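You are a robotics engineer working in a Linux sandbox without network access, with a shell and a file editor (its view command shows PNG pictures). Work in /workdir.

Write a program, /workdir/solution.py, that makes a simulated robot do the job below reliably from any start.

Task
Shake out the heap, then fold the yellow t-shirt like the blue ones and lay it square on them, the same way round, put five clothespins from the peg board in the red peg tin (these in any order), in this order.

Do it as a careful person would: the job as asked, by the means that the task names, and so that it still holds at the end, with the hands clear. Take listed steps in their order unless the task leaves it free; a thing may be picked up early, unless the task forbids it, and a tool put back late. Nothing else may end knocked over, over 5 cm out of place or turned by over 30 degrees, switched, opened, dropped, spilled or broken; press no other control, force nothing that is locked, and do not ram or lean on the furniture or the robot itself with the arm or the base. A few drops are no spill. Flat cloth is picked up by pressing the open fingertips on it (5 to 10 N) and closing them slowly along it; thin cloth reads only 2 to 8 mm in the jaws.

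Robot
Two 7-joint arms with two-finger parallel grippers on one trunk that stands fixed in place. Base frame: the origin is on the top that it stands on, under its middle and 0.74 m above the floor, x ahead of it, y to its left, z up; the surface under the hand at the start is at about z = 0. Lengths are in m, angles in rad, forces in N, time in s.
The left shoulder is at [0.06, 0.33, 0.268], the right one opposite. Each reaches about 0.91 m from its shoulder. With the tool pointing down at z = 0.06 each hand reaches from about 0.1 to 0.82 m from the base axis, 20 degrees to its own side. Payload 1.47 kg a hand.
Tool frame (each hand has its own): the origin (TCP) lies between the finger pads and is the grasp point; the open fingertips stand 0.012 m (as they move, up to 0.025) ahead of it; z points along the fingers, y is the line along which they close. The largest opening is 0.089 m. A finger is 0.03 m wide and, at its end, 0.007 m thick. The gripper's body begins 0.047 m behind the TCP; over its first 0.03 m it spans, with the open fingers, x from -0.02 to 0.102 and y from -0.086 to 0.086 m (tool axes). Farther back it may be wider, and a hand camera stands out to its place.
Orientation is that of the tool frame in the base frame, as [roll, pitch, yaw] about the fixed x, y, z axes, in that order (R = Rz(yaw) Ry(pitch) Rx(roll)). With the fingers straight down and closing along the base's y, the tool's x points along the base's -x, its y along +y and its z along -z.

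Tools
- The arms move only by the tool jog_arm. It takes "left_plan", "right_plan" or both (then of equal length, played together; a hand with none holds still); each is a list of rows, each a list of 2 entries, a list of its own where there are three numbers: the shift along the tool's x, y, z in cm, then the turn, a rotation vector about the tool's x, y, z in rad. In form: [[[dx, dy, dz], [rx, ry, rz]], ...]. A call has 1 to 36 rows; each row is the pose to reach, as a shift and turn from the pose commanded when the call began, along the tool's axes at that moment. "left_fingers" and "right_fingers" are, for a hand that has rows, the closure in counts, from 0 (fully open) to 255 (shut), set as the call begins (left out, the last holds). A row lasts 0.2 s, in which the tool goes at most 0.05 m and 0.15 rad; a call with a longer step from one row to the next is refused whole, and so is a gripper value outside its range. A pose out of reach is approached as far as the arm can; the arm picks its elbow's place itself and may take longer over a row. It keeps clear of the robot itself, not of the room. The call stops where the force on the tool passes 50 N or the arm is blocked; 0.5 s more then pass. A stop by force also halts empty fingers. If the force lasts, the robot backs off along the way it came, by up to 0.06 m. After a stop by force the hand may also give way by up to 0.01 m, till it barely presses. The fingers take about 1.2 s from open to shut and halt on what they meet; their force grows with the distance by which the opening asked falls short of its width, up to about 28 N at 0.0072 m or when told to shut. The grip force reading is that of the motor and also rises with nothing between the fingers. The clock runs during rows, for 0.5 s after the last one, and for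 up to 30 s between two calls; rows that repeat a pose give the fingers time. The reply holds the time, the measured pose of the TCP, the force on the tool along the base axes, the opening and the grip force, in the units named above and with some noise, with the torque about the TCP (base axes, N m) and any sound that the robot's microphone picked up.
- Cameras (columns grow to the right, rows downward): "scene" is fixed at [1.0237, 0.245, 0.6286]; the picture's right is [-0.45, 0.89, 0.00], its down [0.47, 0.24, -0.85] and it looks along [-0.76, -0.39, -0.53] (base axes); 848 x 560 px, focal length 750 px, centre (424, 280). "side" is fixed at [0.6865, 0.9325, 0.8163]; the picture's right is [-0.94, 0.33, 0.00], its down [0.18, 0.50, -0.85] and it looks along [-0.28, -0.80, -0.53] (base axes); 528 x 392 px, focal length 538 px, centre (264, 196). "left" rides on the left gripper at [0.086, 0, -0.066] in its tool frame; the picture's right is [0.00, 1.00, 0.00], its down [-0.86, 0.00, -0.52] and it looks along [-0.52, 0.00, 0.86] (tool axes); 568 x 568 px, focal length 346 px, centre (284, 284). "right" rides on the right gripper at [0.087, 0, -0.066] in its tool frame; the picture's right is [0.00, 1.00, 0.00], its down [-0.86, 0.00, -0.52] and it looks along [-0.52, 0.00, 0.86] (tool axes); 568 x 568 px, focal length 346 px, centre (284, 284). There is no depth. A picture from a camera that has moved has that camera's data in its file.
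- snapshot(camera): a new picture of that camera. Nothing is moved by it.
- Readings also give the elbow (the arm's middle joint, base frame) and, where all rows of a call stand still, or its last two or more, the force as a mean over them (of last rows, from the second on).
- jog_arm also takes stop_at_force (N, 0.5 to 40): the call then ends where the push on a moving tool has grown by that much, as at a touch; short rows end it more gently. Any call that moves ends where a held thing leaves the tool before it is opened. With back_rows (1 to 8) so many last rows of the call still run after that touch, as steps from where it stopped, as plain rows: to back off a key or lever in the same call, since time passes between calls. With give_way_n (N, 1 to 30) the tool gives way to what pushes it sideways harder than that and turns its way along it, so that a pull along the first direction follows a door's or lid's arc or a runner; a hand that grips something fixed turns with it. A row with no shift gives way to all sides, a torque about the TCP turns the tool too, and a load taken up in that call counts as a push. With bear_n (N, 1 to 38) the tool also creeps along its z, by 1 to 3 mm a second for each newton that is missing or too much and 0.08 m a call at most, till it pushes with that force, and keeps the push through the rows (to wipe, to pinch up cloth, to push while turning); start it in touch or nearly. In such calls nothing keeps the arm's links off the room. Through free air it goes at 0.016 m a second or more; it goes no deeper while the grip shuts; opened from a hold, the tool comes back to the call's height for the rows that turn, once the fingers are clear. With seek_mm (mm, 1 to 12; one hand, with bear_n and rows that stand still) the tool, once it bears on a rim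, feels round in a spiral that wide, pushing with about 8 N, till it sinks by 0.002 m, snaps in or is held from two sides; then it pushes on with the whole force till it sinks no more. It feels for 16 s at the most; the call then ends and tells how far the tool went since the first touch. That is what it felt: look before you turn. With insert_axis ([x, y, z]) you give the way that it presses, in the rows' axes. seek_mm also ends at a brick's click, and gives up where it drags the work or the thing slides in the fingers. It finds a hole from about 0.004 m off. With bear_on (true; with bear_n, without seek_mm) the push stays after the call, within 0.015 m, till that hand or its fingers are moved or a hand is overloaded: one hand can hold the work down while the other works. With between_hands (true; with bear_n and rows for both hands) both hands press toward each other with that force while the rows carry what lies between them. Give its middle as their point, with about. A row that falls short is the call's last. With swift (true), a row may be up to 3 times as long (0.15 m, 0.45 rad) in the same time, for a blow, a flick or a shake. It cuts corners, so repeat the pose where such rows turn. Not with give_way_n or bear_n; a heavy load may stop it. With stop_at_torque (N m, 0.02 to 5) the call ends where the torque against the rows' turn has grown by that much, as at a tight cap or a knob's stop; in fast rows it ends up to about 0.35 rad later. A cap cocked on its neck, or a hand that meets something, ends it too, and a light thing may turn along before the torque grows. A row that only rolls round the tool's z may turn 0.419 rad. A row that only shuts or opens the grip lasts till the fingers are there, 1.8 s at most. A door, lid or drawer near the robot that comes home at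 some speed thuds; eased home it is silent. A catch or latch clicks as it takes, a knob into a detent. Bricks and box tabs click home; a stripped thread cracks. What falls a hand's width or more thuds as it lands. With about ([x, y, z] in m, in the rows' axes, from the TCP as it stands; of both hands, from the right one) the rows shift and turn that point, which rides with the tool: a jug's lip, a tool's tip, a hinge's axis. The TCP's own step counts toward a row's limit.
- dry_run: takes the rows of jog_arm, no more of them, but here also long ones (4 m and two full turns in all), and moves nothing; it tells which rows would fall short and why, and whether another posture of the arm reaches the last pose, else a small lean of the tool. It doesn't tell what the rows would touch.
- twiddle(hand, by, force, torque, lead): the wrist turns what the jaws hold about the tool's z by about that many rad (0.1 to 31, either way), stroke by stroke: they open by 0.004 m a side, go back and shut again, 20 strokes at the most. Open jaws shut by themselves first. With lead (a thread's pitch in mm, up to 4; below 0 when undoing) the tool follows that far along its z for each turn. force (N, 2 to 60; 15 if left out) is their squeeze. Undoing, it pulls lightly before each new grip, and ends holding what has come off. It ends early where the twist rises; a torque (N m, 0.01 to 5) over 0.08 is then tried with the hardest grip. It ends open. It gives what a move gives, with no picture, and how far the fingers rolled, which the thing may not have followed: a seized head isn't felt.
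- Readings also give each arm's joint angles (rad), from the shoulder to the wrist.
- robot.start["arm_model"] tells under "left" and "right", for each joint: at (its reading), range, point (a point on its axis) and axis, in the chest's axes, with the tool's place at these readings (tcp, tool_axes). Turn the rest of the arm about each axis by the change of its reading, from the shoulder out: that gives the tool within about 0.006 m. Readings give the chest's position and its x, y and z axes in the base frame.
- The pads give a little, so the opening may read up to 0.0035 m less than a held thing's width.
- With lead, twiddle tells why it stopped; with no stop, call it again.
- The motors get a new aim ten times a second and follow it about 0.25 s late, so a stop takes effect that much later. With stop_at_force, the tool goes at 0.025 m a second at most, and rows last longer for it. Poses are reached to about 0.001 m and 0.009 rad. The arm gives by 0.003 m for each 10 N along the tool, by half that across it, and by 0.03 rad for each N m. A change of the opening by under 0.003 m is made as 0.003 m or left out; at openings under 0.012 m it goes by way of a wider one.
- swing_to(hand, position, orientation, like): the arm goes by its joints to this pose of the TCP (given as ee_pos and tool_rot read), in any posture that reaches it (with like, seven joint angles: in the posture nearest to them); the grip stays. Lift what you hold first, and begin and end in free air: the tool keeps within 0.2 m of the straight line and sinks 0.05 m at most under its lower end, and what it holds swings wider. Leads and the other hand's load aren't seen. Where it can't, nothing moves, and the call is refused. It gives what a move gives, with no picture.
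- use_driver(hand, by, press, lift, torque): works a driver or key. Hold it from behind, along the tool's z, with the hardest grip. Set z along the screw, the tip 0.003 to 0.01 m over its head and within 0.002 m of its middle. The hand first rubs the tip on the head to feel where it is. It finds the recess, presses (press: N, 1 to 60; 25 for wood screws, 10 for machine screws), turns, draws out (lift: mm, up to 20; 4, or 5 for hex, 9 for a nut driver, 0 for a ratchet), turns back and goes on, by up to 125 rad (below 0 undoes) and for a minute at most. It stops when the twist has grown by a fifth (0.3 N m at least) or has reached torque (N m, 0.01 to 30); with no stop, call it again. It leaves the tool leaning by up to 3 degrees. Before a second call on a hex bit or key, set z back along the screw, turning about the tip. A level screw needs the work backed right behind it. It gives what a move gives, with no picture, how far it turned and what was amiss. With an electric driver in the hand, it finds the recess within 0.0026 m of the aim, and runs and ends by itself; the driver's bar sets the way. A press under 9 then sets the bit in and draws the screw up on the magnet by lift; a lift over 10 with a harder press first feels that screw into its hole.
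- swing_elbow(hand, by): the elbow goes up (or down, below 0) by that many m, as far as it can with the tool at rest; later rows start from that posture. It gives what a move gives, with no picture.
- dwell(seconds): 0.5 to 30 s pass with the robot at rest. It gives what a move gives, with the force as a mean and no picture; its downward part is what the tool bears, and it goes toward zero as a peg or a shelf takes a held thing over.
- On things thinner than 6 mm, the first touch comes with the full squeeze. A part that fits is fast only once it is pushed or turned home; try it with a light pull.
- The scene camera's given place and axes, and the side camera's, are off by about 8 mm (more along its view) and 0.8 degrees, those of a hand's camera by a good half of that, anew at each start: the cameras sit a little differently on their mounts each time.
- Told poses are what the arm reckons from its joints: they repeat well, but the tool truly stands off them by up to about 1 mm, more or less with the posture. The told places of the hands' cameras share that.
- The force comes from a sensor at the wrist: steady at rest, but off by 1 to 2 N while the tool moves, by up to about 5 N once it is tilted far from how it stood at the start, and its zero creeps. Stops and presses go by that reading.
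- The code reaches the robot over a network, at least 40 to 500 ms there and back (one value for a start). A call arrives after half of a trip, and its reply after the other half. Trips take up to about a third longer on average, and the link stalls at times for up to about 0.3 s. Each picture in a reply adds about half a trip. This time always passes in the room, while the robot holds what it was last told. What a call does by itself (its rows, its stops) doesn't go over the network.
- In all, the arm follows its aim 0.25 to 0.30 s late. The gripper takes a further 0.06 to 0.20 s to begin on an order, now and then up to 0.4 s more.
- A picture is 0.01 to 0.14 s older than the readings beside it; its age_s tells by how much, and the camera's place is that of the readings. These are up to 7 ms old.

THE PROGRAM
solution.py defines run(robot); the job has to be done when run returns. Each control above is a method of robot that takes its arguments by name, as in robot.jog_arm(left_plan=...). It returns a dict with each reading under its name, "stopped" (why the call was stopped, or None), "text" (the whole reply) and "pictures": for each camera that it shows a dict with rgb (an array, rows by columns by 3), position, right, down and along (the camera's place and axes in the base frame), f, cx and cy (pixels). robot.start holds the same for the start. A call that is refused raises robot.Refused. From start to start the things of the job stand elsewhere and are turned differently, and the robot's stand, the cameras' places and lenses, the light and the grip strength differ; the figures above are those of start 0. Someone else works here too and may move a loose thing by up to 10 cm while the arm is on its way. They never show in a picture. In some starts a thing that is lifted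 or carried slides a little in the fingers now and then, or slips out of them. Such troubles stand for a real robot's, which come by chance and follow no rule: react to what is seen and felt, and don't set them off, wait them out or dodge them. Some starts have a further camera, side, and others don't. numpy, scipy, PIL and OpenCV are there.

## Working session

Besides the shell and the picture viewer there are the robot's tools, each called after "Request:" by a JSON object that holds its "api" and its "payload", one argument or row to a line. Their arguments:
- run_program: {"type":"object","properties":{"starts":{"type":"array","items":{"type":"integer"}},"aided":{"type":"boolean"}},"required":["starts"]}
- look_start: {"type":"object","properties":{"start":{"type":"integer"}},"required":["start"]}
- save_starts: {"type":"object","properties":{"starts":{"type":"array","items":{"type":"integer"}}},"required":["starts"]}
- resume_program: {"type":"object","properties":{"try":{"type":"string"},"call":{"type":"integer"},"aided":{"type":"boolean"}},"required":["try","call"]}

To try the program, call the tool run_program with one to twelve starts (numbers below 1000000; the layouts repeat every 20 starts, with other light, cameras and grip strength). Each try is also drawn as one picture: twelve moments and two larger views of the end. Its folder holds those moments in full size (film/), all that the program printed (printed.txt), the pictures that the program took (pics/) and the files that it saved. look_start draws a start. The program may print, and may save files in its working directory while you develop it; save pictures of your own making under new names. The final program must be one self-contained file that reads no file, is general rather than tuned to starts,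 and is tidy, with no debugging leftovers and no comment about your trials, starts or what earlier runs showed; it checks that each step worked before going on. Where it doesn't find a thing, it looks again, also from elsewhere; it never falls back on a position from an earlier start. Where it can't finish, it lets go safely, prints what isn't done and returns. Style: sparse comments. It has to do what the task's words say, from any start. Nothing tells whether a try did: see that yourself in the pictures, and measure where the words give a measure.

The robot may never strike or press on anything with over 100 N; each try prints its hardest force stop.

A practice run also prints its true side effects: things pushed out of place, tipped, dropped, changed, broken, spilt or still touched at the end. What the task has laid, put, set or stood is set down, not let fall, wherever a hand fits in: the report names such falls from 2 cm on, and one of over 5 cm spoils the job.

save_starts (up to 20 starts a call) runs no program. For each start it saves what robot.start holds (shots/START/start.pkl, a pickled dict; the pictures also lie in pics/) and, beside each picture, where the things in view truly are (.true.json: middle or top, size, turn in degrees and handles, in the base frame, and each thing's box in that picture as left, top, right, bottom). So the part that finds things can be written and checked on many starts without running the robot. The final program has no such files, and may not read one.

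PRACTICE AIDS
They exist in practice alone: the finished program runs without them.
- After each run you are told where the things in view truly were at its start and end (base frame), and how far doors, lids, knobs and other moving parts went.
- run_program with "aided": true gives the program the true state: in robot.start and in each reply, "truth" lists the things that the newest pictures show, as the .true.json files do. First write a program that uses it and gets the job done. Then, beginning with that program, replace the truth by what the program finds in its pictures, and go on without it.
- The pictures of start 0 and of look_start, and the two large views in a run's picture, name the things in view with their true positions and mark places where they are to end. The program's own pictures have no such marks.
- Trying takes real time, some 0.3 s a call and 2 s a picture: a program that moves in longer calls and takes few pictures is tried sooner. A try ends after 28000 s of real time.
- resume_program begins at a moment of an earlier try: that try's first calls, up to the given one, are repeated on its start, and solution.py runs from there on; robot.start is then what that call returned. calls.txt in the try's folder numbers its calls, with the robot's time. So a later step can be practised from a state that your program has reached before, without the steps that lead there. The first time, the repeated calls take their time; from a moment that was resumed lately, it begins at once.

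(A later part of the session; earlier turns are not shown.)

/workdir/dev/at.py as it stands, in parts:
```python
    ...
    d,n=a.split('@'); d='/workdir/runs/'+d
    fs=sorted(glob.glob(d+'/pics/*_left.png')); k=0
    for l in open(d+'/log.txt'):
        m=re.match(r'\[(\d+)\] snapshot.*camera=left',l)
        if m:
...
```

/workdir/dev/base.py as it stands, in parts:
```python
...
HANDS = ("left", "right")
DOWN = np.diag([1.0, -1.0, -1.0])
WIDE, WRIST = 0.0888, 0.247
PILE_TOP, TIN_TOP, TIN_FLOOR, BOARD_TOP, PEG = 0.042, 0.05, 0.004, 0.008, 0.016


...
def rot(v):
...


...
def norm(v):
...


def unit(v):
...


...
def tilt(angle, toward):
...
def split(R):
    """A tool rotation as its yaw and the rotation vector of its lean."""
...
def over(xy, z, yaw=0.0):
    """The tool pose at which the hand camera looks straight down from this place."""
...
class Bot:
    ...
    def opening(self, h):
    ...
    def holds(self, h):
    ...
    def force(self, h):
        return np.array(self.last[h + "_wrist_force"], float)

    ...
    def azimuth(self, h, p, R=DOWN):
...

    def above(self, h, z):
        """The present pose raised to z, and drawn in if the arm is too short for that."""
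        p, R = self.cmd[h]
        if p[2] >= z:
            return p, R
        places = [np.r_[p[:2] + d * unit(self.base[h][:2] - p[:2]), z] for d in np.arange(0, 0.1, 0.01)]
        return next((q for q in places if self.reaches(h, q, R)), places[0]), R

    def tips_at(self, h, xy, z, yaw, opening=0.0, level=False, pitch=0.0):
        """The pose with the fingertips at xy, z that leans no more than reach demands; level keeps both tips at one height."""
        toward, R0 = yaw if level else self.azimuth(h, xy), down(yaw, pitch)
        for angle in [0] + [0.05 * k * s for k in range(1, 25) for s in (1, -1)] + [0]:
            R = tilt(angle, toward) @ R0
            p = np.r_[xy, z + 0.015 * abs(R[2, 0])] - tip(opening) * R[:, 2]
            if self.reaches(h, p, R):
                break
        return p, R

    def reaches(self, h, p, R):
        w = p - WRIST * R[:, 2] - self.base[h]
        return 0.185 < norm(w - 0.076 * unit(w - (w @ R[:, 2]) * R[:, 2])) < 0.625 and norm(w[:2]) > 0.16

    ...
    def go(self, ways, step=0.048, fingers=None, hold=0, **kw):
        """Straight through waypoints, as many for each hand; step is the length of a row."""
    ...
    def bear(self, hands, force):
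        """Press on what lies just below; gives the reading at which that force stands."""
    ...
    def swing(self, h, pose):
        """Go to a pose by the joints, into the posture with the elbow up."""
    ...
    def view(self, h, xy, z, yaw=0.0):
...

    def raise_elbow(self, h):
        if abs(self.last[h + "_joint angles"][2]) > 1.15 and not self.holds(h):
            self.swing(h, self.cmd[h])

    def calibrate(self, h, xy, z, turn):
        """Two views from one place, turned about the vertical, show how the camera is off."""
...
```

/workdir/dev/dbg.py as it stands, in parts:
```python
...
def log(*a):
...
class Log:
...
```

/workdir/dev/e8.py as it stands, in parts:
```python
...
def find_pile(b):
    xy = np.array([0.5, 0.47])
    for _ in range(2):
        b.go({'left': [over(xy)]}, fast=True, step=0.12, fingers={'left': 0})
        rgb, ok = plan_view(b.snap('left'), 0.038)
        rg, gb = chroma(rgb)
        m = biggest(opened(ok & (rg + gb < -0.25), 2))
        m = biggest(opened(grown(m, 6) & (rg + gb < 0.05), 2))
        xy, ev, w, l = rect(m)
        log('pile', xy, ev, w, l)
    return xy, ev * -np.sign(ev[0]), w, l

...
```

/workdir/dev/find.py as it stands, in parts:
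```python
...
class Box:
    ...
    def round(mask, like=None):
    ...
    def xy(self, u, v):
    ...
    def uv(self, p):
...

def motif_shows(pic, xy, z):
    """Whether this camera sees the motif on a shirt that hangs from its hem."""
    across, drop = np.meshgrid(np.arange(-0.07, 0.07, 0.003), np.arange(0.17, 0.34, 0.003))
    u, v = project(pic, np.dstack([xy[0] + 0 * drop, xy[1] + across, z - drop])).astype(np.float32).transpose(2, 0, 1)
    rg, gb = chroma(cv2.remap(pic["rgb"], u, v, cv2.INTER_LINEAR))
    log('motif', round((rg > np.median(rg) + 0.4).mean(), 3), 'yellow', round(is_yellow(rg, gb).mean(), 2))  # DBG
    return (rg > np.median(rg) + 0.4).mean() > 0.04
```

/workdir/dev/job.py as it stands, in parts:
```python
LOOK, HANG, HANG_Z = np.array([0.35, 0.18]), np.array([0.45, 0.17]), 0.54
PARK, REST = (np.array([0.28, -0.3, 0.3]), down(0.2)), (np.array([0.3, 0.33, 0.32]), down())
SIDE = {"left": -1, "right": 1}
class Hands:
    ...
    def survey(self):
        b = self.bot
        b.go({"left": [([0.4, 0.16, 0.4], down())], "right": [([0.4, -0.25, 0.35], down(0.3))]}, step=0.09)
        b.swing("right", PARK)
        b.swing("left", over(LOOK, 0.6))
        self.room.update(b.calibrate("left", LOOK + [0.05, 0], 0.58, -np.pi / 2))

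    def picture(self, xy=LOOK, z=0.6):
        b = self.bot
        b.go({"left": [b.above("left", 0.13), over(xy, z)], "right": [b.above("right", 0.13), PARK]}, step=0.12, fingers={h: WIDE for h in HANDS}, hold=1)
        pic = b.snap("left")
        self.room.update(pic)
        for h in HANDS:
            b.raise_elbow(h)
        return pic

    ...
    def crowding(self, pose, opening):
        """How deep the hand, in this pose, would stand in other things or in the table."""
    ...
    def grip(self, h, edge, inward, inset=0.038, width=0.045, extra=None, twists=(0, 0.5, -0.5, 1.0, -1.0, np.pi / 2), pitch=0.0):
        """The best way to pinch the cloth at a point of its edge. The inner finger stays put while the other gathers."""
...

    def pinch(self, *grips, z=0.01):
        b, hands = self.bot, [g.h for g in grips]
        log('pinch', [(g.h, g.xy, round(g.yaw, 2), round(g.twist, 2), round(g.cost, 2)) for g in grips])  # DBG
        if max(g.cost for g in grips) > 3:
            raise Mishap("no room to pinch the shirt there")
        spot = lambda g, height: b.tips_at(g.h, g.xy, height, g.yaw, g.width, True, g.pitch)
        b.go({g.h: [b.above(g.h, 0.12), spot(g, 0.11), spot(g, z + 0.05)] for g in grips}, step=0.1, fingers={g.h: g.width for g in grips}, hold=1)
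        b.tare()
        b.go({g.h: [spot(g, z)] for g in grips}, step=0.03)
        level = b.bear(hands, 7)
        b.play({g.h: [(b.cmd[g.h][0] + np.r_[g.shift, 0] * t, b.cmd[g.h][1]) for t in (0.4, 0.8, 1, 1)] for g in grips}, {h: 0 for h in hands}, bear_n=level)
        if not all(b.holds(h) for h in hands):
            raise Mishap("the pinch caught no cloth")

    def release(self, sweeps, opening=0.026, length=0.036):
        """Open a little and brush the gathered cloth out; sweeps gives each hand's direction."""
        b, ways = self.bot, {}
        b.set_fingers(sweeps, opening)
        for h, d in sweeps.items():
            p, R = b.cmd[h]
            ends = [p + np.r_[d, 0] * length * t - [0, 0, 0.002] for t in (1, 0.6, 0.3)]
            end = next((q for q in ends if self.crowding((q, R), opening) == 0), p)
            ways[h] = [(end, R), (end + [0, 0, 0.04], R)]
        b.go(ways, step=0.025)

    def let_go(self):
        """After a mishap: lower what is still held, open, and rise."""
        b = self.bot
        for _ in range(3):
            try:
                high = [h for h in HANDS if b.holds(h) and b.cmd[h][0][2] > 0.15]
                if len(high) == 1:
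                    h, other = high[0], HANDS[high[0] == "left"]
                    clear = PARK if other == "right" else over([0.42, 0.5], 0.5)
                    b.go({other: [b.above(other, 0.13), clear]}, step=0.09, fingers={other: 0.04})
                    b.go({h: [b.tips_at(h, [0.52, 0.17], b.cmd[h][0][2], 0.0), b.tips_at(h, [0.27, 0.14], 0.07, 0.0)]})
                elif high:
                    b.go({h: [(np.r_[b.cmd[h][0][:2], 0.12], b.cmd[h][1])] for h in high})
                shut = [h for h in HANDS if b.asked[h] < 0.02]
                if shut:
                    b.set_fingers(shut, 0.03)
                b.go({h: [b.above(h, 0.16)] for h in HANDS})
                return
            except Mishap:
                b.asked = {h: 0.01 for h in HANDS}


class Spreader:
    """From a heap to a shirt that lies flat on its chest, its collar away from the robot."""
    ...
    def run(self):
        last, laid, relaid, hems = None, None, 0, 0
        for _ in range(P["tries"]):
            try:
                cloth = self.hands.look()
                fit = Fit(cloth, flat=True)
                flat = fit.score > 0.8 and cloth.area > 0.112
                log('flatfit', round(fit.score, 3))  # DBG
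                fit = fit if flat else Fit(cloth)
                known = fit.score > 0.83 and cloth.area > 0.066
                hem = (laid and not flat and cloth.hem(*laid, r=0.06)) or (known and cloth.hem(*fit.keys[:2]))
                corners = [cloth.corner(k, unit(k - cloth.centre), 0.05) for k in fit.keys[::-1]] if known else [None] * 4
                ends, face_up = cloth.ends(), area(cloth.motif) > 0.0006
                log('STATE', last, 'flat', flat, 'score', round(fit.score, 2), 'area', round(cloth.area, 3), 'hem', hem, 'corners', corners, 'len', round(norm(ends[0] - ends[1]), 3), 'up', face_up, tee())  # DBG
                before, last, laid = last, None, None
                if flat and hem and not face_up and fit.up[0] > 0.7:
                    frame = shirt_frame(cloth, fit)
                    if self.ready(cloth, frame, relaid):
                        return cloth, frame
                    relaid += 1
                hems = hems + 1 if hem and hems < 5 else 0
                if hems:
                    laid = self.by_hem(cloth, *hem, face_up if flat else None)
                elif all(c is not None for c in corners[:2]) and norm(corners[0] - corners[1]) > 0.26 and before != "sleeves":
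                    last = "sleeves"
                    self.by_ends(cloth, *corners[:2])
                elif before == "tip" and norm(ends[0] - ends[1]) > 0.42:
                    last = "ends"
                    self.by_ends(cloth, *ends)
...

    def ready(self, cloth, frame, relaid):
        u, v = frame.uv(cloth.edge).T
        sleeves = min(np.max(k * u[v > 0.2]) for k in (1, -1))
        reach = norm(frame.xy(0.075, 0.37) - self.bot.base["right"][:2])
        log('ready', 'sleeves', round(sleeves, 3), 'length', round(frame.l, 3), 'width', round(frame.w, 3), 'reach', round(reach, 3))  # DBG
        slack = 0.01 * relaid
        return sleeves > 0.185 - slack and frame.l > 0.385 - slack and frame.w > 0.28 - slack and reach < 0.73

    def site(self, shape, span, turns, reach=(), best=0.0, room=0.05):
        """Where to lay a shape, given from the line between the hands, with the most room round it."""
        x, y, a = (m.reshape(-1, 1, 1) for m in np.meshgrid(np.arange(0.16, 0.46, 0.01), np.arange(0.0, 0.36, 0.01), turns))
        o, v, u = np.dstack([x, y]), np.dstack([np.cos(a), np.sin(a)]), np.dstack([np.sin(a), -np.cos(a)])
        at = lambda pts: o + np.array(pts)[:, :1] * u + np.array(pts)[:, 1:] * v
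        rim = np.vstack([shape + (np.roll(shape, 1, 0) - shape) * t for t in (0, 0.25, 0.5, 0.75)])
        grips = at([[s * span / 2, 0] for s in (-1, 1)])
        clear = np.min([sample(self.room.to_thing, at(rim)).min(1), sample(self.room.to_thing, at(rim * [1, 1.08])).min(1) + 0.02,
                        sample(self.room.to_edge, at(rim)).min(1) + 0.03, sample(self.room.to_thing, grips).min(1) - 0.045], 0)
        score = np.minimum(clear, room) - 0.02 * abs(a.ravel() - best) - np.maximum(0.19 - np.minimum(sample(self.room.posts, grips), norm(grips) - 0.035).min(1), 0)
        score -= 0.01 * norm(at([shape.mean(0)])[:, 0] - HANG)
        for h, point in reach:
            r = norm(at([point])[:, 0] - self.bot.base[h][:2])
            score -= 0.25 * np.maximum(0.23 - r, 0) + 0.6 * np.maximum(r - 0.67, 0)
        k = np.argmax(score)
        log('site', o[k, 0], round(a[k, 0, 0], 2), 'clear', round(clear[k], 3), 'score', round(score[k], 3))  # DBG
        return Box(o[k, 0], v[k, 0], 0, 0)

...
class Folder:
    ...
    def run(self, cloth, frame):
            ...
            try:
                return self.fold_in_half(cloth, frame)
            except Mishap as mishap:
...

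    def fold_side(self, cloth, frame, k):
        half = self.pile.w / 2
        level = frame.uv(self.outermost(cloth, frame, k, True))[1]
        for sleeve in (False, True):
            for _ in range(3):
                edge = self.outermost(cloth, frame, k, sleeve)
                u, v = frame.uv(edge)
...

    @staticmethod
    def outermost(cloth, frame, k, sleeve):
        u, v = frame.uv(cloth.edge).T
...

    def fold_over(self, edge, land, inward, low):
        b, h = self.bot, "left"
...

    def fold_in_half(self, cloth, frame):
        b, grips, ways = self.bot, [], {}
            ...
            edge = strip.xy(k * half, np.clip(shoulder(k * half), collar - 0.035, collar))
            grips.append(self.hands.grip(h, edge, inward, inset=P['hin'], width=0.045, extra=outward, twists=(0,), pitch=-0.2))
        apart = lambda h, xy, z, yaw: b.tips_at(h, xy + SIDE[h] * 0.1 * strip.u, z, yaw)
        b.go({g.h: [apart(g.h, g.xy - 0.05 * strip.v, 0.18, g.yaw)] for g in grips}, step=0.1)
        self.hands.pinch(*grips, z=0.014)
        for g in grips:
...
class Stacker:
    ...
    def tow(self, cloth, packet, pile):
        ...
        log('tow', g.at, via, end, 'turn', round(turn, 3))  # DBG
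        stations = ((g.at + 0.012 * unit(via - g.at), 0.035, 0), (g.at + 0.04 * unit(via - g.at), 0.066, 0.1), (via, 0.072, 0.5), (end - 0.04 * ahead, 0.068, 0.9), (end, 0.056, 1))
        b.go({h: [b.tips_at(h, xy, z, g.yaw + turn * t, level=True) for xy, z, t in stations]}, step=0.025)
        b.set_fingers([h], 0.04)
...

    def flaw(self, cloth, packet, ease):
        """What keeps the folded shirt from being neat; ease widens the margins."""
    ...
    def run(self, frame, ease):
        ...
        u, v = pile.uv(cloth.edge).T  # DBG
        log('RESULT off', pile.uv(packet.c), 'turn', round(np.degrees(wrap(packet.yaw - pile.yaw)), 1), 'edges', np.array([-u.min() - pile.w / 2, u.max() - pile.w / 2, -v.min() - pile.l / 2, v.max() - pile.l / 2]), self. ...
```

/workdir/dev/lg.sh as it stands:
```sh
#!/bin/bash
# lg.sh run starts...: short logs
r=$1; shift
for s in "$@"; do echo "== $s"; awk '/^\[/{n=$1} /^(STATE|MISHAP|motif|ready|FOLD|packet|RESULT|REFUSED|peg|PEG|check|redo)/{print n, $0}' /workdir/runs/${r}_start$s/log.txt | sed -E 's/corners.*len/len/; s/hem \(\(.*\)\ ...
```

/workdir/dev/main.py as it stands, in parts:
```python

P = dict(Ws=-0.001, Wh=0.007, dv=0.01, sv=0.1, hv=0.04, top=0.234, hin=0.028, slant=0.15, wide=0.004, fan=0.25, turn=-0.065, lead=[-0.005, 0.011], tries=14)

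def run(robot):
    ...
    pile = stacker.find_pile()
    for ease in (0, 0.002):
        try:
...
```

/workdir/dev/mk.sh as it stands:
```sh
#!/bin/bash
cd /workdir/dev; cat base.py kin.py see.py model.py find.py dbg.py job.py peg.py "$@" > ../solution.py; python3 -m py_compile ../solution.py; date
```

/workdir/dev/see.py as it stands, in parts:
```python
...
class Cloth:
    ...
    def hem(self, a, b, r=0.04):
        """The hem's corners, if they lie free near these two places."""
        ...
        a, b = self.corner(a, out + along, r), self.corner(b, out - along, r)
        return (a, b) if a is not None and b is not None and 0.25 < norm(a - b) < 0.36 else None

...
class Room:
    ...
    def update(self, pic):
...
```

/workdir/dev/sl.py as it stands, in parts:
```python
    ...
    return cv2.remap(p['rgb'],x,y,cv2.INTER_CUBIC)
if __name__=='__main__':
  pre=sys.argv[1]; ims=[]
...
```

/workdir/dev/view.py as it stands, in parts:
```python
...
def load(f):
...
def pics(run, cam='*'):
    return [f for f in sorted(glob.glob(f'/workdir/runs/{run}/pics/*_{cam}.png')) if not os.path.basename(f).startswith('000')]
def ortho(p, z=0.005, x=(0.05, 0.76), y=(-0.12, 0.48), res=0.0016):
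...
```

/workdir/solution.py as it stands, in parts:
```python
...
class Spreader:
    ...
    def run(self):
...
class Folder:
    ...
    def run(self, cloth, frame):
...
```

```bash
cd /workdir/dev; cp job.py job_v23.py; cp base.py base_v23.py; python3 - <<'EOF'
import re
s=open('base.py').read()
old=s[s.index('    def above(self, h, z):'):s.index('    def tips_at(')]
s=s.replace(old,'''    def shifted(self, h, shift):
        """The present pose moved by shift, leaning otherwise if reach demands it."""
        p, R = self.cmd[h]
        leans = (tilt(angle, self.azimuth(h, p)) @ R for angle in LEANS[:13])
        return p + shift, next((Q for Q in leans if self.reaches(h, p + shift, Q)), R)

    def above(self, h, z):
        return self.shifted(h, [0, 0, z - self.cmd[h][0][2]]) if self.cmd[h][0][2] < z else self.cmd[h]

''')
s=s.replace("for angle in [0] + [0.05 * k * s for k in range(1, 25) for s in (1, -1)] + [0]:","for angle in LEANS + [0]:")
s=s.replace("WIDE, WRIST = 0.0888, 0.247\n","WIDE, WRIST = 0.0888, 0.247\nLEANS = [0] + [0.05 * k * s for k in range(1, 25) for s in (1, -1)]\n")
s=s.replace("return 0.185 < norm(","return 0.195 < norm(")
open('base.py','w').write(s)

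s=open('job.py').read()
s=s.replace('''        b.swing("right", PARK)
        b.swing("left", over(LOOK, 0.6))
        self.room.update(b.calibrate("left", LOOK + [0.05, 0], 0.58, -np.pi / 2))
''','''        self.home()
        self.room.update(b.calibrate("left", LOOK + [0.05, 0], 0.58, -np.pi / 2))

    def home(self):
        self.bot.swing("right", PARK)
        self.bot.swing("left", over(LOOK, 0.6))
''')
s=s.replace('''        b.go({"left": [b.above("left", 0.13), over(xy, z)], "right": [b.above("right", 0.13), PARK]}, step=0.12, fingers={h: WIDE for h in HANDS}, hold=1)
        pic''','''        for _ in range(2):
            try:
                b.go({"left": [b.above("left", 0.13), over(xy, z)], "right": [b.above("right", 0.13), PARK]}, step=0.12, fingers={h: WIDE for h in HANDS}, hold=1)
                break
            except Mishap as mishap:
                log('MISHAP picture', mishap)  # DBG
                self.home()
        pic''')
s=s.replace("def pinch(self, *grips, z=0.01):","def pinch(self, *grips, z=0.01, force=7):").replace("level = b.bear(hands, 7)","level = b.bear(hands, force)")
s=s.replace('''            p, R = b.cmd[h]
            ends = [p + np.r_[d, 0] * length * t - [0, 0, 0.002] for t in (1, 0.6, 0.3)]
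            end = next((q for q in ends if self.crowding((q, R), opening) == 0), p)
            ways[h] = [(end, R), (end + [0, 0, 0.04], R)]
''','''            shifts = [np.r_[d * length * t, -0.002] for t in (1, 0.6, 0.3)]
            shift = next((s for s in shifts if self.crowding(b.shifted(h, s), opening) == 0), np.zeros(3))
            ways[h] = [b.shifted(h, shift), b.shifted(h, shift + [0, 0, 0.04])]
''')
s=s.replace('''                b.go({h: [b.above(h, 0.16)] for h in HANDS})
                return
            except Mishap:
                b.asked = {h: 0.01 for h in HANDS}
''','''                b.go({h: [b.above(h, 0.16)] for h in HANDS})
                break
            except Mishap:
                b.asked = {h: 0.01 for h in HANDS}
        if not all(b.at_ease(h) for h in HANDS):
            self.home()
''')
# spreader
s=s.replace("last, laid, relaid, hems = None, None, 0, 0","last, laid, relaid, hems = None, None, 0, 0")
s=s.replace('''                    if self.ready(cloth, frame, relaid):
                        return cloth, frame
                    relaid += 1
''','''                    sleeves = min(k * frame.uv(sleeve_tip(cloth, frame, k))[0] for k in (-1, 1))
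                    if self.squarely_laid(frame, hem, relaid):
                        if sleeves > (0.185 - 0.005 * relaid if before == "stretch" else 0.228):
                            return cloth, frame
                        if sleeves > 0.175 - 0.005 * relaid and before != "stretch":
                            last = "stretch"
                            self.stretch_sleeves(cloth, frame)
                            continue
                    relaid += 1
''')
old=s[s.index('    def ready(self'):s.index('    def site(self')]
s=s.replace(old,'''    def squarely_laid(self, frame, hem, relaid):
        reach, slack = norm(frame.xy(0.075, 0.37) - self.bot.base["right"][:2]), 0.005 * relaid
        log('ready', 'hem', round(norm(hem[0] - hem[1]), 3), 'length', round(frame.l, 3), 'width', round(frame.w, 3), 'reach', round(reach, 3))  # DBG
        return frame.l > 0.395 - slack and frame.w > 0.3 - slack and norm(hem[0] - hem[1]) > 0.29 - slack and reach < 0.73

    def stretch_sleeves(self, cloth, frame):
        """Draw both sleeves outward till the shirt is taut between them."""
        b, tips = self.bot, {h: sleeve_tip(cloth, frame, k) for h, k in SIDE.items()}
        log('sleeves', [frame.uv(p) for p in tips.values()])  # DBG
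        grips = [self.hands.grip(h, tips[h], unit(0.25 * frame.v - k * frame.u), inset=0.02, width=0.04) for h, k in SIDE.items()]
        self.hands.pinch(*grips)
        b.go({h: [b.shifted(h, np.r_[0.005 * frame.v, 0.022])] for h in HANDS}, step=0.025)
        ways = {}
        for h, k in SIDE.items():
            lack = max(0.262 - k * frame.uv(tips[h])[0], 0.01)
            ends = [b.shifted(h, np.r_[(k * lack * frame.u + 0.01 * frame.v) * t, 0]) for t in (1, 0.8, 0.6, 0.4, 0.2)]
            ways[h] = [next((end for end in ends if self.hands.crowding(end, 0.03) == 0), b.cmd[h])]
        b.go(ways, step=0.005, stop_at_force=3)
        log('check stretch', [frame.uv(b.cmd[h][0]) for h in HANDS], [b.force(h) for h in HANDS], [b.opening(h) for h in HANDS])  # DBG
        b.go({h: [b.shifted(h, np.r_[-k * 0.008 * frame.u, -0.013])] for h, k in SIDE.items()})
        self.hands.release({h: k * frame.u for h, k in SIDE.items()}, length=0.03)

''')
s=s.replace("hem = (laid and not flat and cloth.hem(*laid, r=0.06)) or (known and cloth.hem(*fit.keys[:2]))",
 "hem = (laid and not flat and cloth.hem(*laid, r=0.06)) or ((known or flat) and cloth.hem(*fit.keys[:2], r=0.06 if flat else 0.04))")
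# folder
old=s[s.index('    @staticmethod\n    def outermost'):s.index('    def fold_over(')]
s=s.replace(old,'')
s=s.replace("level = frame.uv(self.outermost(cloth, frame, k, True))[1]","level = frame.uv(sleeve_tip(cloth, frame, k))[1]")
s=s.replace("edge = self.outermost(cloth, frame, k, sleeve)","edge = sleeve_tip(cloth, frame, k) if sleeve else waist(cloth, frame, k)")
s=s.replace("return self.fold_in_half(cloth, frame)","return self.fold_in_half(cloth, frame, attempt)").replace("def fold_in_half(self, cloth, frame):","def fold_in_half(self, cloth, frame, misses):")
s=s.replace("inset=P['hin'], width=0.045, extra=outward","inset=P['hin'] + 0.01 * misses, width=0.045 + 0.008 * misses, extra=outward").replace("self.hands.pinch(*grips, z=0.014)","self.hands.pinch(*grips, z=0.014, force=10 if misses else 7)")
# tow
old=s[s.index("        stations = ((g.at + 0.012"):s.index("        b.go({h: [b.tips_at(h, xy, z, g.yaw + turn * t")]
s=s.replace(old,'''        # Held high over the pile, the packet does not drag the top blue shirt along.
        stations = ((g.at + 0.012 * unit(via - g.at), 0.035, 0), (g.at + 0.04 * unit(via - g.at), 0.066, 0.1), (via, 0.08, 0.5),
                    ((via + end) / 2, 0.125, 0.75), (end - 0.025 * ahead, 0.125, 1), (end - 0.008 * ahead, 0.085, 1), (end, 0.059, 1))
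''')
s=s.replace("self.flaw(cloth, packet, 0))  # DBG","self.flaw(cloth, packet, 0), [(t['centre'], t['yaw']) for t in Log.me.truth if 'blue' in t['name']])  # DBG")
open('job.py','w').write(s)

s=open('base.py').read()
s=s.replace('''    def raise_elbow(self, h):
        if abs(self.last[h + "_joint angles"][2]) > 1.15 and not self.holds(h):
''','''    def at_ease(self, h):
        q = self.last[h + "_joint angles"]
        return q[1] > -1.6 and abs(q[2]) < 1.15 and q[3] > 0.6

    def raise_elbow(self, h):
        if not self.at_ease(h) and not self.holds(h):
''')
open('base.py','w').write(s)

s=open('find.py').read()
s=s.replace('''def motif_shows(''','''def sleeve_tip(cloth, frame, side):
    u, v = frame.uv(cloth.edge).T
    return cloth.edge[np.argmax(np.where(v > 0.2, side * u + 0.1 * v, -1))]


def waist(cloth, frame, side):
    u, v = frame.uv(cloth.edge).T
    return cloth.edge[np.argmax(np.where(abs(v - 0.04) < 0.004, side * u, -1))]


def motif_shows(''')
open('find.py','w').write(s)
s=open('see.py').read()
s=s.replace("0.25 < norm(a - b) < 0.36","0.235 < norm(a - b) < 0.36")
open('see.py','w').write(s)
s=open('main.py').read()
s=s.replace("Ws=-0.001, Wh=0.007","Ws=-0.005, Wh=0.003").replace("turn=-0.065, lead=[-0.005, 0.011], tries=14","turn=-0.035, lead=[-0.006, 0.008], tries=16").replace("for ease in (0, 0.002):","for ease in (0,):")
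open('main.py','w').write(s)
EOF
cat fake.py; ./mk.sh main.py; grep -n "ez=" ../runs/023_start1/log.txt | head -3; sed -i 's/check|redo/check|redo|sleeves/' lg.sh
```

```text
# kinematic stand-in for the robot, to catch slips in the code before a slow run
import sys, pickle, glob, os
os.chdir('/workdir/tmp')
exec(open('/workdir/solution.py').read())
exec(open('/workdir/dev/view.py').read().replace("exec(open('/workdir/dev/base.py').read())",""))
class Fake:
    class Refused(Exception): pass
    def __init__(s, seq, truth):
        s.start = pickle.load(open('/workdir/shots/12/start.pkl', 'rb')); s.r = dict(s.start); s.seq = seq; s.t = 0
        s.start['truth'] = s.r['truth'] = truth
        s.arm = {h: Arm(s.start, h) for h in HANDS}
    def set(s, h, p, R, q=None):
        q, miss = s.arm[h].ik(p, R, np.array(s.r[h + '_joint angles']) if q is None else q, rest=np.zeros(7))
        if miss > 0.004: print('  MISS', h, p.round(3), round(miss, 3), q.round(2))
        s.r[h + '_ee_pos'] = p.round(4).tolist(); s.r[h + '_tool_rot'] = Rot.from_matrix(R).as_euler('xyz').tolist(); s.r[h + '_joint angles'] = q.round(2).tolist()
    def jog_arm(s, **kw):
        s.r = dict(s.r)
        for h in HANDS:
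            if h + '_plan' not in kw: continue
            p0, R0 = np.array(s.r[h + '_ee_pos']), Rot.from_euler('xyz', s.r[h + '_tool_rot']).as_matrix(); pp, RR = p0, R0
            k = 3 if kw.get('swift') else 1
            assert 1 <= len(kw[h + '_plan']) <= 36
            for d, r in kw[h + '_plan']:
                p, R = p0 + R0 @ np.array(d) / 100, R0 @ rot(r)
                assert np.linalg.norm(p - pp) <= 0.05 * k + 1e-6 and Rot.from_matrix(RR.T @ R).magnitude() <= 0.15 * k + 1e-6, (h, np.linalg.norm(p - pp), Rot.from_matrix(RR.T @ R).magnitude())
                s.set(h, p, R); pp, RR = p, R
            if h + '_fingers' in kw: s.r[h + '_opening'] = max(0.004, 0.0888 * (1 - kw[h + '_fingers'] / 255))
            n = len(kw[h + '_plan'])
        s.t += 0.2 * n + 0.7; s.r['time_s'] = round(s.t, 1)
        return s.r
    def swing_to(s, hand, position, orientation, like):
        s.r = dict(s.r); s.set(hand, np.array(position), Rot.from_euler('xyz', orientation).as_matrix(), np.array(like)); return s.r
    def dwell(s, seconds): return s.r
    def snapshot(s, camera):
        return {'text': 'taken', 'pictures': {camera: load(s.seq.pop(0) if len(s.seq) > 1 else s.seq[0]) if camera in HANDS else None}}
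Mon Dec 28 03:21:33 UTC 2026
2:      l p=[0.3997, 0.16, 0.4005] o=0.0888 F=[-0.1, 0.4, -0.1] q=[0.257, -0.311, 0.164, 1.857, 0.051, 1.588, 0.415] ez=0.5631
3:      r p=[0.3998, -0.249, 0.35] o=0.0888 F=[-0.1, 0.1, -0.2] q=[0.079, -0.438, 0.119, 2.11, 0.052, 1.466, -0.129] ez=0.5559
5:      r p=[0.2793, -0.3005, 0.2993] o=0.0888 F=[0.1, 0.0, 0.0] q=[0.129, -0.918, 0.003, 2.545, 0.002, 1.515, -0.068] ez=0.4882
```

```bash
cd /workdir/dev; cat > fake.py <<'EOF'
# stand-in for the robot, to catch slips in the code before a slow run
import sys, pickle, glob, os
os.chdir('/workdir/tmp')
exec(open('/workdir/solution.py').read())
exec(open('/workdir/dev/view.py').read().replace("exec(open('/workdir/dev/base.py').read())",""))
class Fake:
    class Refused(Exception): pass
    def __init__(s, seq):
        s.start = pickle.load(open('/workdir/shots/12/start.pkl', 'rb')); s.r = dict(s.start); s.seq = seq; s.t = 0
    def set(s, h, p, R):
        s.r[h + '_ee_pos'] = p.round(4).tolist(); s.r[h + '_tool_rot'] = Rot.from_matrix(R).as_euler('xyz').tolist(); s.r[h + '_joint angles'] = [0, 0, 0, 1.5, 0, 1, 0]
    def jog_arm(s, **kw):
        s.r = dict(s.r)
        for h in HANDS:
            if h + '_plan' not in kw: continue
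            p0, R0 = np.array(s.r[h + '_ee_pos']), Rot.from_euler('xyz', s.r[h + '_tool_rot']).as_matrix(); pp, RR = p0, R0
            k = 3 if kw.get('swift') else 1
            assert 1 <= len(kw[h + '_plan']) <= 36
            for d, r in kw[h + '_plan']:
                p, R = p0 + R0 @ np.array(d) / 100, R0 @ rot(r)
                assert np.linalg.norm(p - pp) <= 0.05 * k + 1e-6 and Rot.from_matrix(RR.T @ R).magnitude() <= 0.15 * k + 1e-6, (h, np.linalg.norm(p - pp), Rot.from_matrix(RR.T @ R).magnitude())
                s.set(h, p, R); pp, RR = p, R
            if h + '_fingers' in kw: s.r[h + '_opening'] = max(0.004, 0.0888 * (1 - kw[h + '_fingers'] / 255))
            s.r[h + '_wrist_force'] = [0, 0, kw.get('bear_n', 0)]
        return s.r
    def swing_to(s, hand, position, orientation, like):
        s.r = dict(s.r); s.set(hand, np.array(position), Rot.from_euler('xyz', orientation).as_matrix()); return s.r
    def dwell(s, seconds): return s.r
    def snapshot(s, camera):
        return {'text': 'taken', 'pictures': {camera: load(s.seq.pop(0) if len(s.seq) > 1 else s.seq[0]) if camera in HANDS else None}}
if __name__ == '__main__':
    import re
    d = '/workdir/runs/' + sys.argv[1]; fs = sorted(glob.glob(d + '/pics/*_left.png'))[1:]
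    ns = [int(m.group(1)) for m in map(re.compile(r'\[(\d+)\] snapshot.*camera=left').match, open(d + '/log.txt')) if m]
    seq = []
    for a in sys.argv[2:]:
        lo, hi = (a + '-' + a).split('-')[:2]
        seq += [f for f, n in zip(fs, ns) if int(lo) <= n <= int(hi)]
    open('log.txt', 'w').close()
    run(Fake(seq))
EOF
grep -n "snapshot.*left" ../runs/023_start6/log.txt | cut -d' ' -f1 | cut -d: -f2 | tr '\n' ' '; python3 fake.py 023_start6 1-10 86 86-200; grep -v "^ \|^\[" ../tmp/log.txt | cut -c1-200
```

```text
[5] [7] [9] [11] [13] [24] [39] [41] [56] [71] [86] [95] [104] [113] [122] [134] [136] [146] [148] [158] offset left [-0.003  0.001]
pile [0.568 0.521] 26.6 0.179 0.22
flatfit 0.923
STATE None flat True score 0.92 area 0.135 hem (([0.222, 0.042]), ([0.252, 0.342])) corners [None, ([ 0.542, -0.042]), ([0.25, 0.34]), ([0.222, 0.042])] len 0.488 up False 
ready hem 0.301 length 0.417 width 0.319 reach 0.68
sleeves [([-0.19 ,  0.283]), ([0.207, 0.314])]
pinch [('left', ([0.546, 0.356]), (0.13), 0, (0.0)), ('right', ([ 0.53 , -0.042]), (-0.36), 0, (0.05))]
check stretch [([-0.214,  0.299]), ([0.243, 0.334])] [([0., 0., 0.]), ([0., 0., 0.])] [0.004, 0.004]
flatfit 0.842
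STATE stretch flat True score 0.84 area 0.122 hem None corners [None, None, None, ([0.222, 0.038])] len 0.479 up False 
pinch [('left', ([0.233, 0.049]), (-0.8), 0, (0.01))]
site [0.22 0.1 ] 0.3 clear 0.076 score 0.07
flatfit 0.738
STATE tip flat False score 0.94 area 0.107 hem (([0.224, 0.036]), ([0.236, 0.282])) corners [None, None, ([0.236, 0.282]), ([0.222, 0.038])] len 0.47 up False 
pinch [('left', ([0.244, 0.264]), (-1.12), 0.5, (0.32)), ('right', ([0.23 , 0.054]), (1.52), 0, (-0.08))]
MISHAP the shirt slipped
flatfit 0.649
STATE None flat False score 0.93 area 0.094 hem None corners [None, ([ 0.512, -0.036]), None, ([0.22 , 0.116])] len 0.446 up False 
pinch [('left', ([ 0.512, -0.021]), (0.01), 0, (0.03))]
site [0.22 0.1 ] 0.3 clear 0.076 score 0.07
flatfit 0.542
STATE tip flat False score 0.87 area 0.078 hem None corners [None, None, ([0.66 , 0.226]), ([0.652, 0.242])] len 0.451 up False 
pinch [('left', ([0.645, 0.224]), (-1.44), 0, (0.06)), ('right', ([0.237, 0.121]), (2.15), 0, (0.05))]
MISHAP the shirt slipped
flatfit 0.29
STATE ends flat False score 0.52 area 0.041 hem False corners [None, None, None, None] len 0.266 up True 
pinch [('left', ([0.38 , 0.114]), (0.67), 0, (0.06))]
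site [0.22 0.1 ] 0.3 clear 0.076 score 0.07
flatfit 0.084
STATE tip flat False score 0.17 area 0.011 hem False corners [None, None, None, None] len 0.191 up True 
pinch [('left', ([0.377, 0.187]), (-1.04), -0.5, (0.53))]
site [0.27 0.02] 0.5 clear 0.029 score 0.024
flatfit 0.291
STATE tip flat False score 0.53 area 0.041 hem False corners [None, None, None, None] len 0.264 up True 
pinch [('left', ([0.504, 0.339]), (-0.54), 0, (0.03))]
site [0.2  0.11] -0.1 clear 0.048 score 0.026
flatfit 0.321
STATE tip flat False score 0.55 area 0.045 hem False corners [None, None, None, None] len 0.284 up True 
pinch [('left', ([0.451, 0.57 ]), (-0.47), 1.0, (3.78))]
MISHAP no room to pinch the shirt there
flatfit 0.321
STATE None flat False score 0.55 area 0.045 hem False corners [None, None, None, None] len 0.284 up True 
pinch [('left', ([0.451, 0.57 ]), (-0.47), 1.0, (3.78))]
MISHAP no room to pinch the shirt there
flatfit 0.321
STATE None flat False score 0.55 area 0.045 hem False corners [None, None, None, None] len 0.284 up True 
pinch [('left', ([0.451, 0.57 ]), (-0.47), 1.0, (3.78))]
MISHAP no room to pinch the shirt there
flatfit 0.321
STATE None flat False score 0.55 area 0.045 hem False corners [None, None, None, None] len 0.284 up True 
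pinch [('left', ([0.451, 0.57 ]), (-0.47), 1.0, (3.78))]
MISHAP no room to pinch the shirt there
flatfit 0.321
STATE None flat False score 0.55 area 0.045 hem False corners [None, None, None, None] len 0.284 up True 
pinch [('left', ([0.451, 0.57 ]), (-0.47), 1.0, (3.78))]
MISHAP no room to pinch the shirt there
flatfit 0.321
STATE None flat False score 0.55 area 0.045 hem False corners [None, None, None, None] len 0.284 up True 
pinch [('left', ([0.451, 0.57 ]), (-0.47), 1.0, (3.78))]
MISHAP no room to pinch the shirt there
flatfit 0.321
STATE None flat False score 0.55 area 0.045 hem False corners [None, None, None, None] len 0.284 up True 
pinch [('left', ([0.451, 0.57 ]), (-0.47), 1.0, (3.78))]
MISHAP no room to pinch the shirt there
flatfit 0.321
STATE None flat False score 0.55 area 0.045 hem False corners [None, None, None, None] len 0.284 up True 
pinch [('left', ([0.451, 0.57 ]), (-0.47), 1.0, (3.78))]
MISHAP no room to pinch the shirt there
redo the shirt could not be spread out
```

```bash
cd /workdir/dev; python3 - <<'EOF'
s=open('job.py').read()
old=s[s.index("        ways = {}\n        for h, k in SIDE.items():\n            lack"):s.index("        log('check stretch'")]
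s=s.replace(old,'''        out = lambda h, d: b.shifted(h, np.r_[d * (SIDE[h] * frame.u + 0.15 * frame.v), 0])
        lack = np.array([max(0.262 - k * frame.uv(tips[h])[0], 0.01) for h, k in SIDE.items()])
        room = np.array([next((d for d in np.arange(0, 0.1, 0.005) if self.hands.crowding(out(h, d + 0.005), 0.02)), 0.1) for h in HANDS])
        b.go({h: [out(h, d)] for h, d in zip(HANDS, np.minimum(lack + np.maximum(lack - room, 0)[::-1], room))}, step=0.005, stop_at_force=3)
''')
s=s.replace("log('check stretch', ","log('check stretch', lack, room, ")
open('job.py','w').write(s)
EOF
./mk.sh main.py;  python3 fake.py 023_start6 1-10 86 86 86-200; grep -v "^ \|^\[" ../tmp/log.txt | cut -c1-200
```

```text
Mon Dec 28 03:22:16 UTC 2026
offset left [-0.003  0.001]
pile [0.568 0.521] 26.6 0.179 0.22
flatfit 0.923
STATE None flat True score 0.92 area 0.135 hem (([0.222, 0.042]), ([0.252, 0.342])) corners [None, ([ 0.542, -0.042]), ([0.25, 0.34]), ([0.222, 0.042])] len 0.488 up False 
ready hem 0.301 length 0.417 width 0.319 reach 0.68
sleeves [([-0.19 ,  0.283]), ([0.207, 0.314])]
pinch [('left', ([0.546, 0.356]), (0.13), 0, (0.0)), ('right', ([ 0.53 , -0.042]), (-0.36), 0, (0.05))]
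check stretch [0.072 0.055] [0.055 0.09 ] [([-0.226,  0.301]), ([0.259, 0.335])] [([0., 0., 0.]), ([0., 0., 0.])] [0.004, 0.004]
flatfit 0.923
STATE stretch flat True score 0.92 area 0.135 hem (([0.222, 0.042]), ([0.252, 0.342])) corners [None, ([ 0.542, -0.042]), ([0.25, 0.34]), ([0.222, 0.042])] len 0.488 up False 
ready hem 0.301 length 0.417 width 0.319 reach 0.68
FOLD
side -1 False -0.154 0.044
pinch [('left', ([0.303, 0.341]), (-0.12), 0, (0.11))]
side -1 False -0.091 0.043
side -1 True -0.182 0.316
pinch [('left', ([0.577, 0.337]), (-0.12), 0, (0.01))]
side -1 True -0.089 0.329
side 1 False 0.161 0.037
pinch [('left', ([0.261, 0.043]), (-0.12), 0, (0.04))]
side 1 False 0.095 0.037
side 1 True 0.204 0.284
pinch [('left', ([ 0.501, -0.029]), (-0.12), 0, (0.03))]
side 1 True 0.077 0.367
strip [((-0.092), (0.096)), ((-0.101), (0.093)), ((-0.108), (0.088)), ((-0.108), (0.086)), ((-0.107), (0.083)), ((-0.109), (0.08)), ((-0.107), (0.077)), ((-0.105), (0.078)), ((-0.103), (0.078))] 
half 0.074 collar 0.331 hem -0.097 shoulders [(0.325), (0.323)]
pinch [('left', ([0.647, 0.242]), (1.63), 0, (0.23)), ('right', ([0.632, 0.097]), (-1.81), 0, (0.26))]
packet [0.295 0.199] 2.2 size 0.197 0.21 outer 0.203 0.222 fill 0.948 out 0.011 motif 0.004 [0.004 0.047] 
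pile [0.575 0.531] 26.0 0.184 0.216
packet [0.458 0.228] 26.5 size 0.196 0.21 outer 0.203 0.222 fill 0.953 out 0.011 motif 0.0039 [0.004 0.049] 
pile [0.574 0.531] 26.0 0.185 0.215
pinch [('left', ([0.508, 0.334]), (-0.44), 0, (0.02))]
tow [0.495 0.307] [0.504 0.452] [0.616 0.619] turn -0.044
packet [0.574 0.539] 18.5 size 0.195 0.202 outer 0.199 0.212 fill 0.955 out 0.008 motif 0.0041 [-0.006  0.054] 
RESULT off [-0.007  0.003] turn -7.5 edges [ 0.019  0.003 -0.002  0.004] None []
```

Request:
{"api": "run_program", "payload": {
  "starts": [0,2,3,4,7,8],
  "aided": true
}}

```text
start 0: the program ran to its end; ended at 352 s after 164 calls; force stops 0; side effects: none; picture: runs/027_start0/film.png
truly, at the start (base frame, m): yellow t-shirt middle [0.427, 0.139, 0.035], its own corners (two of the hem, then the upper outer ends) [[0.383, 0.147, 0.001], [0.433, 0.167, 0.002], [0.543, 0.149, 0.001], [0.387, 0.082, 0.001]], the middle of its top edge [0.457, 0.14, 0.057], 18% lying open; clothespin middle [0.554, -0.382, 0.016], turned 0.0 degrees; peg tin top [0.247, -0.099, 0.004], turned 90.0 degrees; clothespin middle [0.556, -0.335, 0.016], turned -174.0 degrees; clothespin middle [0.541, -0.195, 0.016], turned -172.0 degrees; clothespin middle [0.549, -0.288, 0.016], turned 5.0 degrees; clothespin middle [0.551, -0.241, 0.016], turned -179.0 degrees; washing tub middle [0.304, -0.313, 0.035], turned -1.0 degrees; peg board middle [0.551, -0.288, 0.004], turned -176.0 degrees; red peg tin middle [0.247, -0.099, 0.025], turned 90.0 degrees
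truly, at the end (base frame, m): yellow t-shirt middle [0.322, 0.236, 0.015], its own corners (two of the hem, then the upper outer ends) [[0.234, 0.219, 0.009], [0.253, 0.279, 0.009], [0.295, 0.284, 0.008], [0.371, 0.169, 0.018]], the middle of its top edge [0.225, 0.258, 0.017], 27% lying open; clothespin middle [0.554, -0.382, 0.016], turned 0.0 degrees; peg tin top [0.246, -0.11, 0.004], turned 90.0 degrees; clothespin middle [0.556, -0.335, 0.016], turned -174.0 degrees; clothespin middle [0.541, -0.195, 0.016], turned -172.0 degrees; clothespin middle [0.549, -0.288, 0.016], turned 5.0 degrees; clothespin middle [0.551, -0.241, 0.016], turned -179.0 degrees; washing tub middle [0.304, -0.313, 0.035], turned -1.0 degrees; red peg tin middle [0.246, -0.11, 0.025], turned 90.0 degrees; peg board middle [0.551, -0.288, 0.004], turned -176.0 degrees

start 2: the program ran to its end; ended at 546 s after 252 calls; force stops 0; side effects: none; picture: runs/027_start2/film.png
truly, at the start (base frame, m): yellow t-shirt middle [0.531, 0.143, 0.032], its own corners (two of the hem, then the upper outer ends) [[0.535, 0.064, 0.001], [0.527, 0.136, 0.001], [0.629, 0.192, 0.001], [0.454, 0.088, 0.001]], the middle of its top edge [0.554, 0.228, 0.006], 20% lying open; clothespin middle [0.601, -0.207, 0.016], turned -20.0 degrees; peg tin top [0.361, -0.105, 0.004], turned 80.0 degrees; clothespin middle [0.594, -0.254, 0.016], turned -13.0 degrees; clothespin middle [0.62, -0.163, 0.016], turned 164.0 degrees; clothespin middle [0.63, -0.117, 0.016], turned -15.0 degrees; clothespin middle [0.649, -0.074, 0.016], turned 159.0 degrees; red peg tin middle [0.361, -0.105, 0.025], turned 80.0 degrees; washing tub middle [0.316, -0.322, 0.035], turned -2.0 degrees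; peg board middle [0.618, -0.163, 0.004], turned -17.0 degrees
truly, at the end (base frame, m): yellow t-shirt middle [0.546, 0.508, 0.055], its own corners (two of the hem, then the upper outer ends) [[0.484, 0.445, 0.055], [0.488, 0.481, 0.058], [0.529, 0.536, 0.056], [0.586, 0.411, 0.051]], the middle of its top edge [0.441, 0.48, 0.043], 28% lying open; clothespin middle [0.601, -0.207, 0.016], turned -20.0 degrees; peg tin top [0.361, -0.105, 0.004], turned 80.0 degrees; clothespin middle [0.594, -0.254, 0.016], turned -13.0 degrees; clothespin middle [0.62, -0.163, 0.016], turned 164.0 degrees; clothespin middle [0.63, -0.117, 0.016], turned -15.0 degrees; clothespin middle [0.649, -0.074, 0.016], turned 159.0 degrees; washing tub middle [0.316, -0.322, 0.035], turned -2.0 degrees; red peg tin middle [0.361, -0.105, 0.025], turned 80.0 degrees

start 3: the program ran to its end; ended at 559 s after 270 calls; force stops 0; side effects: none; picture: runs/027_start3/film.png
truly, at the start (base frame, m): yellow t-shirt middle [0.527, 0.139, 0.035], its own corners (two of the hem, then the upper outer ends) [[0.483, 0.147, 0.001], [0.533, 0.167, 0.002], [0.643, 0.149, 0.001], [0.487, 0.082, 0.001]], the middle of its top edge [0.557, 0.14, 0.057], 18% lying open; clothespin middle [0.678, -0.109, 0.016], turned 170.0 degrees; peg tin top [0.321, -0.098, 0.004], turned 81.0 degrees; clothespin middle [0.667, -0.155, 0.016], turned -4.0 degrees; clothespin middle [0.655, -0.248, 0.016], turned -9.0 degrees; clothespin middle [0.666, -0.202, 0.016], turned 175.0 degrees; clothespin middle [0.657, -0.296, 0.016], turned -2.0 degrees; washing tub middle [0.369, -0.331, 0.035], turned -1.0 degrees; red peg tin middle [0.321, -0.098, 0.025], turned 81.0 degrees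; peg board middle [0.664, -0.202, 0.004], turned -6.0 degrees
truly, at the end (base frame, m): yellow t-shirt middle [0.544, 0.552, 0.055], its own corners (two of the hem, then the upper outer ends) [[0.453, 0.557, 0.05], [0.498, 0.604, 0.05], [0.506, 0.526, 0.061], [0.494, 0.482, 0.052]], the middle of its top edge [0.449, 0.605, 0.043], 27% lying open; clothespin middle [0.678, -0.109, 0.016], turned 170.0 degrees; peg tin top [0.321, -0.098, 0.004], turned 81.0 degrees; clothespin middle [0.667, -0.155, 0.016], turned -4.0 degrees; clothespin middle [0.655, -0.248, 0.016], turned -9.0 degrees; clothespin middle [0.666, -0.202, 0.016], turned 175.0 degrees; clothespin middle [0.657, -0.296, 0.016], turned -2.0 degrees; washing tub middle [0.369, -0.331, 0.035], turned -1.0 degrees; red peg tin middle [0.321, -0.098, 0.025], turned 81.0 degrees

start 4: the program ran to its end; ended at 307 s after 159 calls; force stops 0; side effects: none; picture: runs/027_start4/film.png
truly, at the start (base frame, m): yellow t-shirt middle [0.531, 0.143, 0.032], its own corners (two of the hem, then the upper outer ends) [[0.535, 0.064, 0.001], [0.527, 0.136, 0.001], [0.629, 0.192, 0.001], [0.454, 0.088, 0.001]], the middle of its top edge [0.554, 0.227, 0.006], 20% lying open; clothespin middle [0.639, -0.215, 0.016], turned -7.0 degrees; peg tin top [0.326, -0.129, 0.004], turned 84.0 degrees; clothespin middle [0.636, -0.262, 0.016], turned 174.0 degrees; clothespin middle [0.624, -0.308, 0.016], turned -12.0 degrees; clothespin middle [0.65, -0.121, 0.016], turned 176.0 degrees; clothespin middle [0.651, -0.169, 0.016], turned 169.0 degrees; washing tub middle [0.392, -0.312, 0.035], turned -1.0 degrees; red peg tin middle [0.326, -0.129, 0.025], turned 84.0 degrees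; peg board middle [0.641, -0.215, 0.004], turned 172.0 degrees
truly, at the end (base frame, m): yellow t-shirt middle [0.323, 0.16, 0.013], its own corners (two of the hem, then the upper outer ends) [[0.256, 0.175, 0.009], [0.261, 0.236, 0.01], [0.258, 0.155, 0.011], [0.325, 0.078, 0.023]], the middle of its top edge [0.218, 0.162, 0.001], 31% lying open; clothespin middle [0.639, -0.215, 0.016], turned -7.0 degrees; peg tin top [0.326, -0.129, 0.004], turned 84.0 degrees; clothespin middle [0.636, -0.262, 0.016], turned 174.0 degrees; clothespin middle [0.624, -0.308, 0.016], turned -12.0 degrees; clothespin middle [0.65, -0.121, 0.016], turned 176.0 degrees; clothespin middle [0.651, -0.169, 0.016], turned 169.0 degrees; washing tub middle [0.392, -0.312, 0.035], turned -1.0 degrees; red peg tin middle [0.326, -0.129, 0.025], turned 84.0 degrees

start 7: the program ran to its end; ended at 371 s after 206 calls; force stops 0; side effects: none; picture: runs/027_start7/film.png
truly, at the start (base frame, m): yellow t-shirt middle [0.553, 0.14, 0.035], its own corners (two of the hem, then the upper outer ends) [[0.597, 0.133, 0.001], [0.547, 0.113, 0.002], [0.437, 0.13, 0.001], [0.593, 0.198, 0.001]], the middle of its top edge [0.523, 0.14, 0.057], 18% lying open; clothespin middle [0.589, -0.322, 0.016], turned -28.0 degrees; peg tin top [0.381, -0.126, 0.004], turned 79.0 degrees; clothespin middle [0.629, -0.237, 0.016], turned -23.0 degrees; clothespin middle [0.665, -0.15, 0.016], turned 160.0 degrees; clothespin middle [0.653, -0.196, 0.016], turned 153.0 degrees; clothespin middle [0.614, -0.281, 0.016], turned 158.0 degrees; washing tub middle [0.336, -0.317, 0.035], turned -2.0 degrees; red peg tin middle [0.381, -0.126, 0.025], turned 79.0 degrees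; peg board middle [0.631, -0.237, 0.004], turned 156.0 degrees
truly, at the end (base frame, m): yellow t-shirt middle [0.599, 0.452, 0.054], its own corners (two of the hem, then the upper outer ends) [[0.491, 0.411, 0.052], [0.536, 0.485, 0.051], [0.559, 0.433, 0.052], [0.619, 0.356, 0.061]], the middle of its top edge [0.491, 0.483, 0.043], 28% lying open; clothespin middle [0.589, -0.322, 0.016], turned -28.0 degrees; peg tin top [0.381, -0.126, 0.004], turned 79.0 degrees; clothespin middle [0.629, -0.237, 0.016], turned -23.0 degrees; clothespin middle [0.665, -0.15, 0.016], turned 160.0 degrees; clothespin middle [0.653, -0.196, 0.016], turned 153.0 degrees; clothespin middle [0.614, -0.281, 0.016], turned 158.0 degrees; washing tub middle [0.336, -0.317, 0.035], turned -2.0 degrees; red peg tin middle [0.381, -0.126, 0.025], turned 79.0 degrees

start 8: the program ran to its end; ended at 354 s after 180 calls; force stops 0; side effects: none; picture: runs/027_start8/film.png
truly, at the start (base frame, m): yellow t-shirt middle [0.527, 0.139, 0.035], its own corners (two of the hem, then the upper outer ends) [[0.483, 0.147, 0.001], [0.533, 0.167, 0.002], [0.643, 0.149, 0.001], [0.487, 0.082, 0.001]], the middle of its top edge [0.557, 0.14, 0.057], 18% lying open; clothespin middle [0.635, -0.343, 0.016], turned -10.0 degrees; peg tin top [0.33, -0.115, 0.004], turned 73.0 degrees; clothespin middle [0.657, -0.156, 0.016], turned 178.0 degrees; clothespin middle [0.648, -0.249, 0.016], turned -5.0 degrees; clothespin middle [0.659, -0.203, 0.016], turned 171.0 degrees; clothespin middle [0.647, -0.297, 0.016], turned 176.0 degrees; washing tub middle [0.371, -0.329, 0.035], turned 2.0 degrees; red peg tin middle [0.33, -0.115, 0.025], turned 73.0 degrees
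truly, at the end (base frame, m): yellow t-shirt middle [0.553, 0.529, 0.055], its own corners (two of the hem, then the upper outer ends) [[0.463, 0.488, 0.051], [0.466, 0.509, 0.051], [0.542, 0.471, 0.065], [0.545, 0.473, 0.056]], the middle of its top edge [0.456, 0.505, 0.053], 25% lying open; clothespin middle [0.635, -0.343, 0.016], turned -10.0 degrees; peg tin top [0.33, -0.115, 0.004], turned 73.0 degrees; clothespin middle [0.657, -0.156, 0.016], turned 178.0 degrees; clothespin middle [0.648, -0.249, 0.016], turned -5.0 degrees; clothespin middle [0.659, -0.203, 0.016], turned 171.0 degrees; clothespin middle [0.647, -0.297, 0.016], turned 176.0 degrees; washing tub middle [0.371, -0.329, 0.035], turned 2.0 degrees; red peg tin middle [0.33, -0.115, 0.025], turned 73.0 degrees
```

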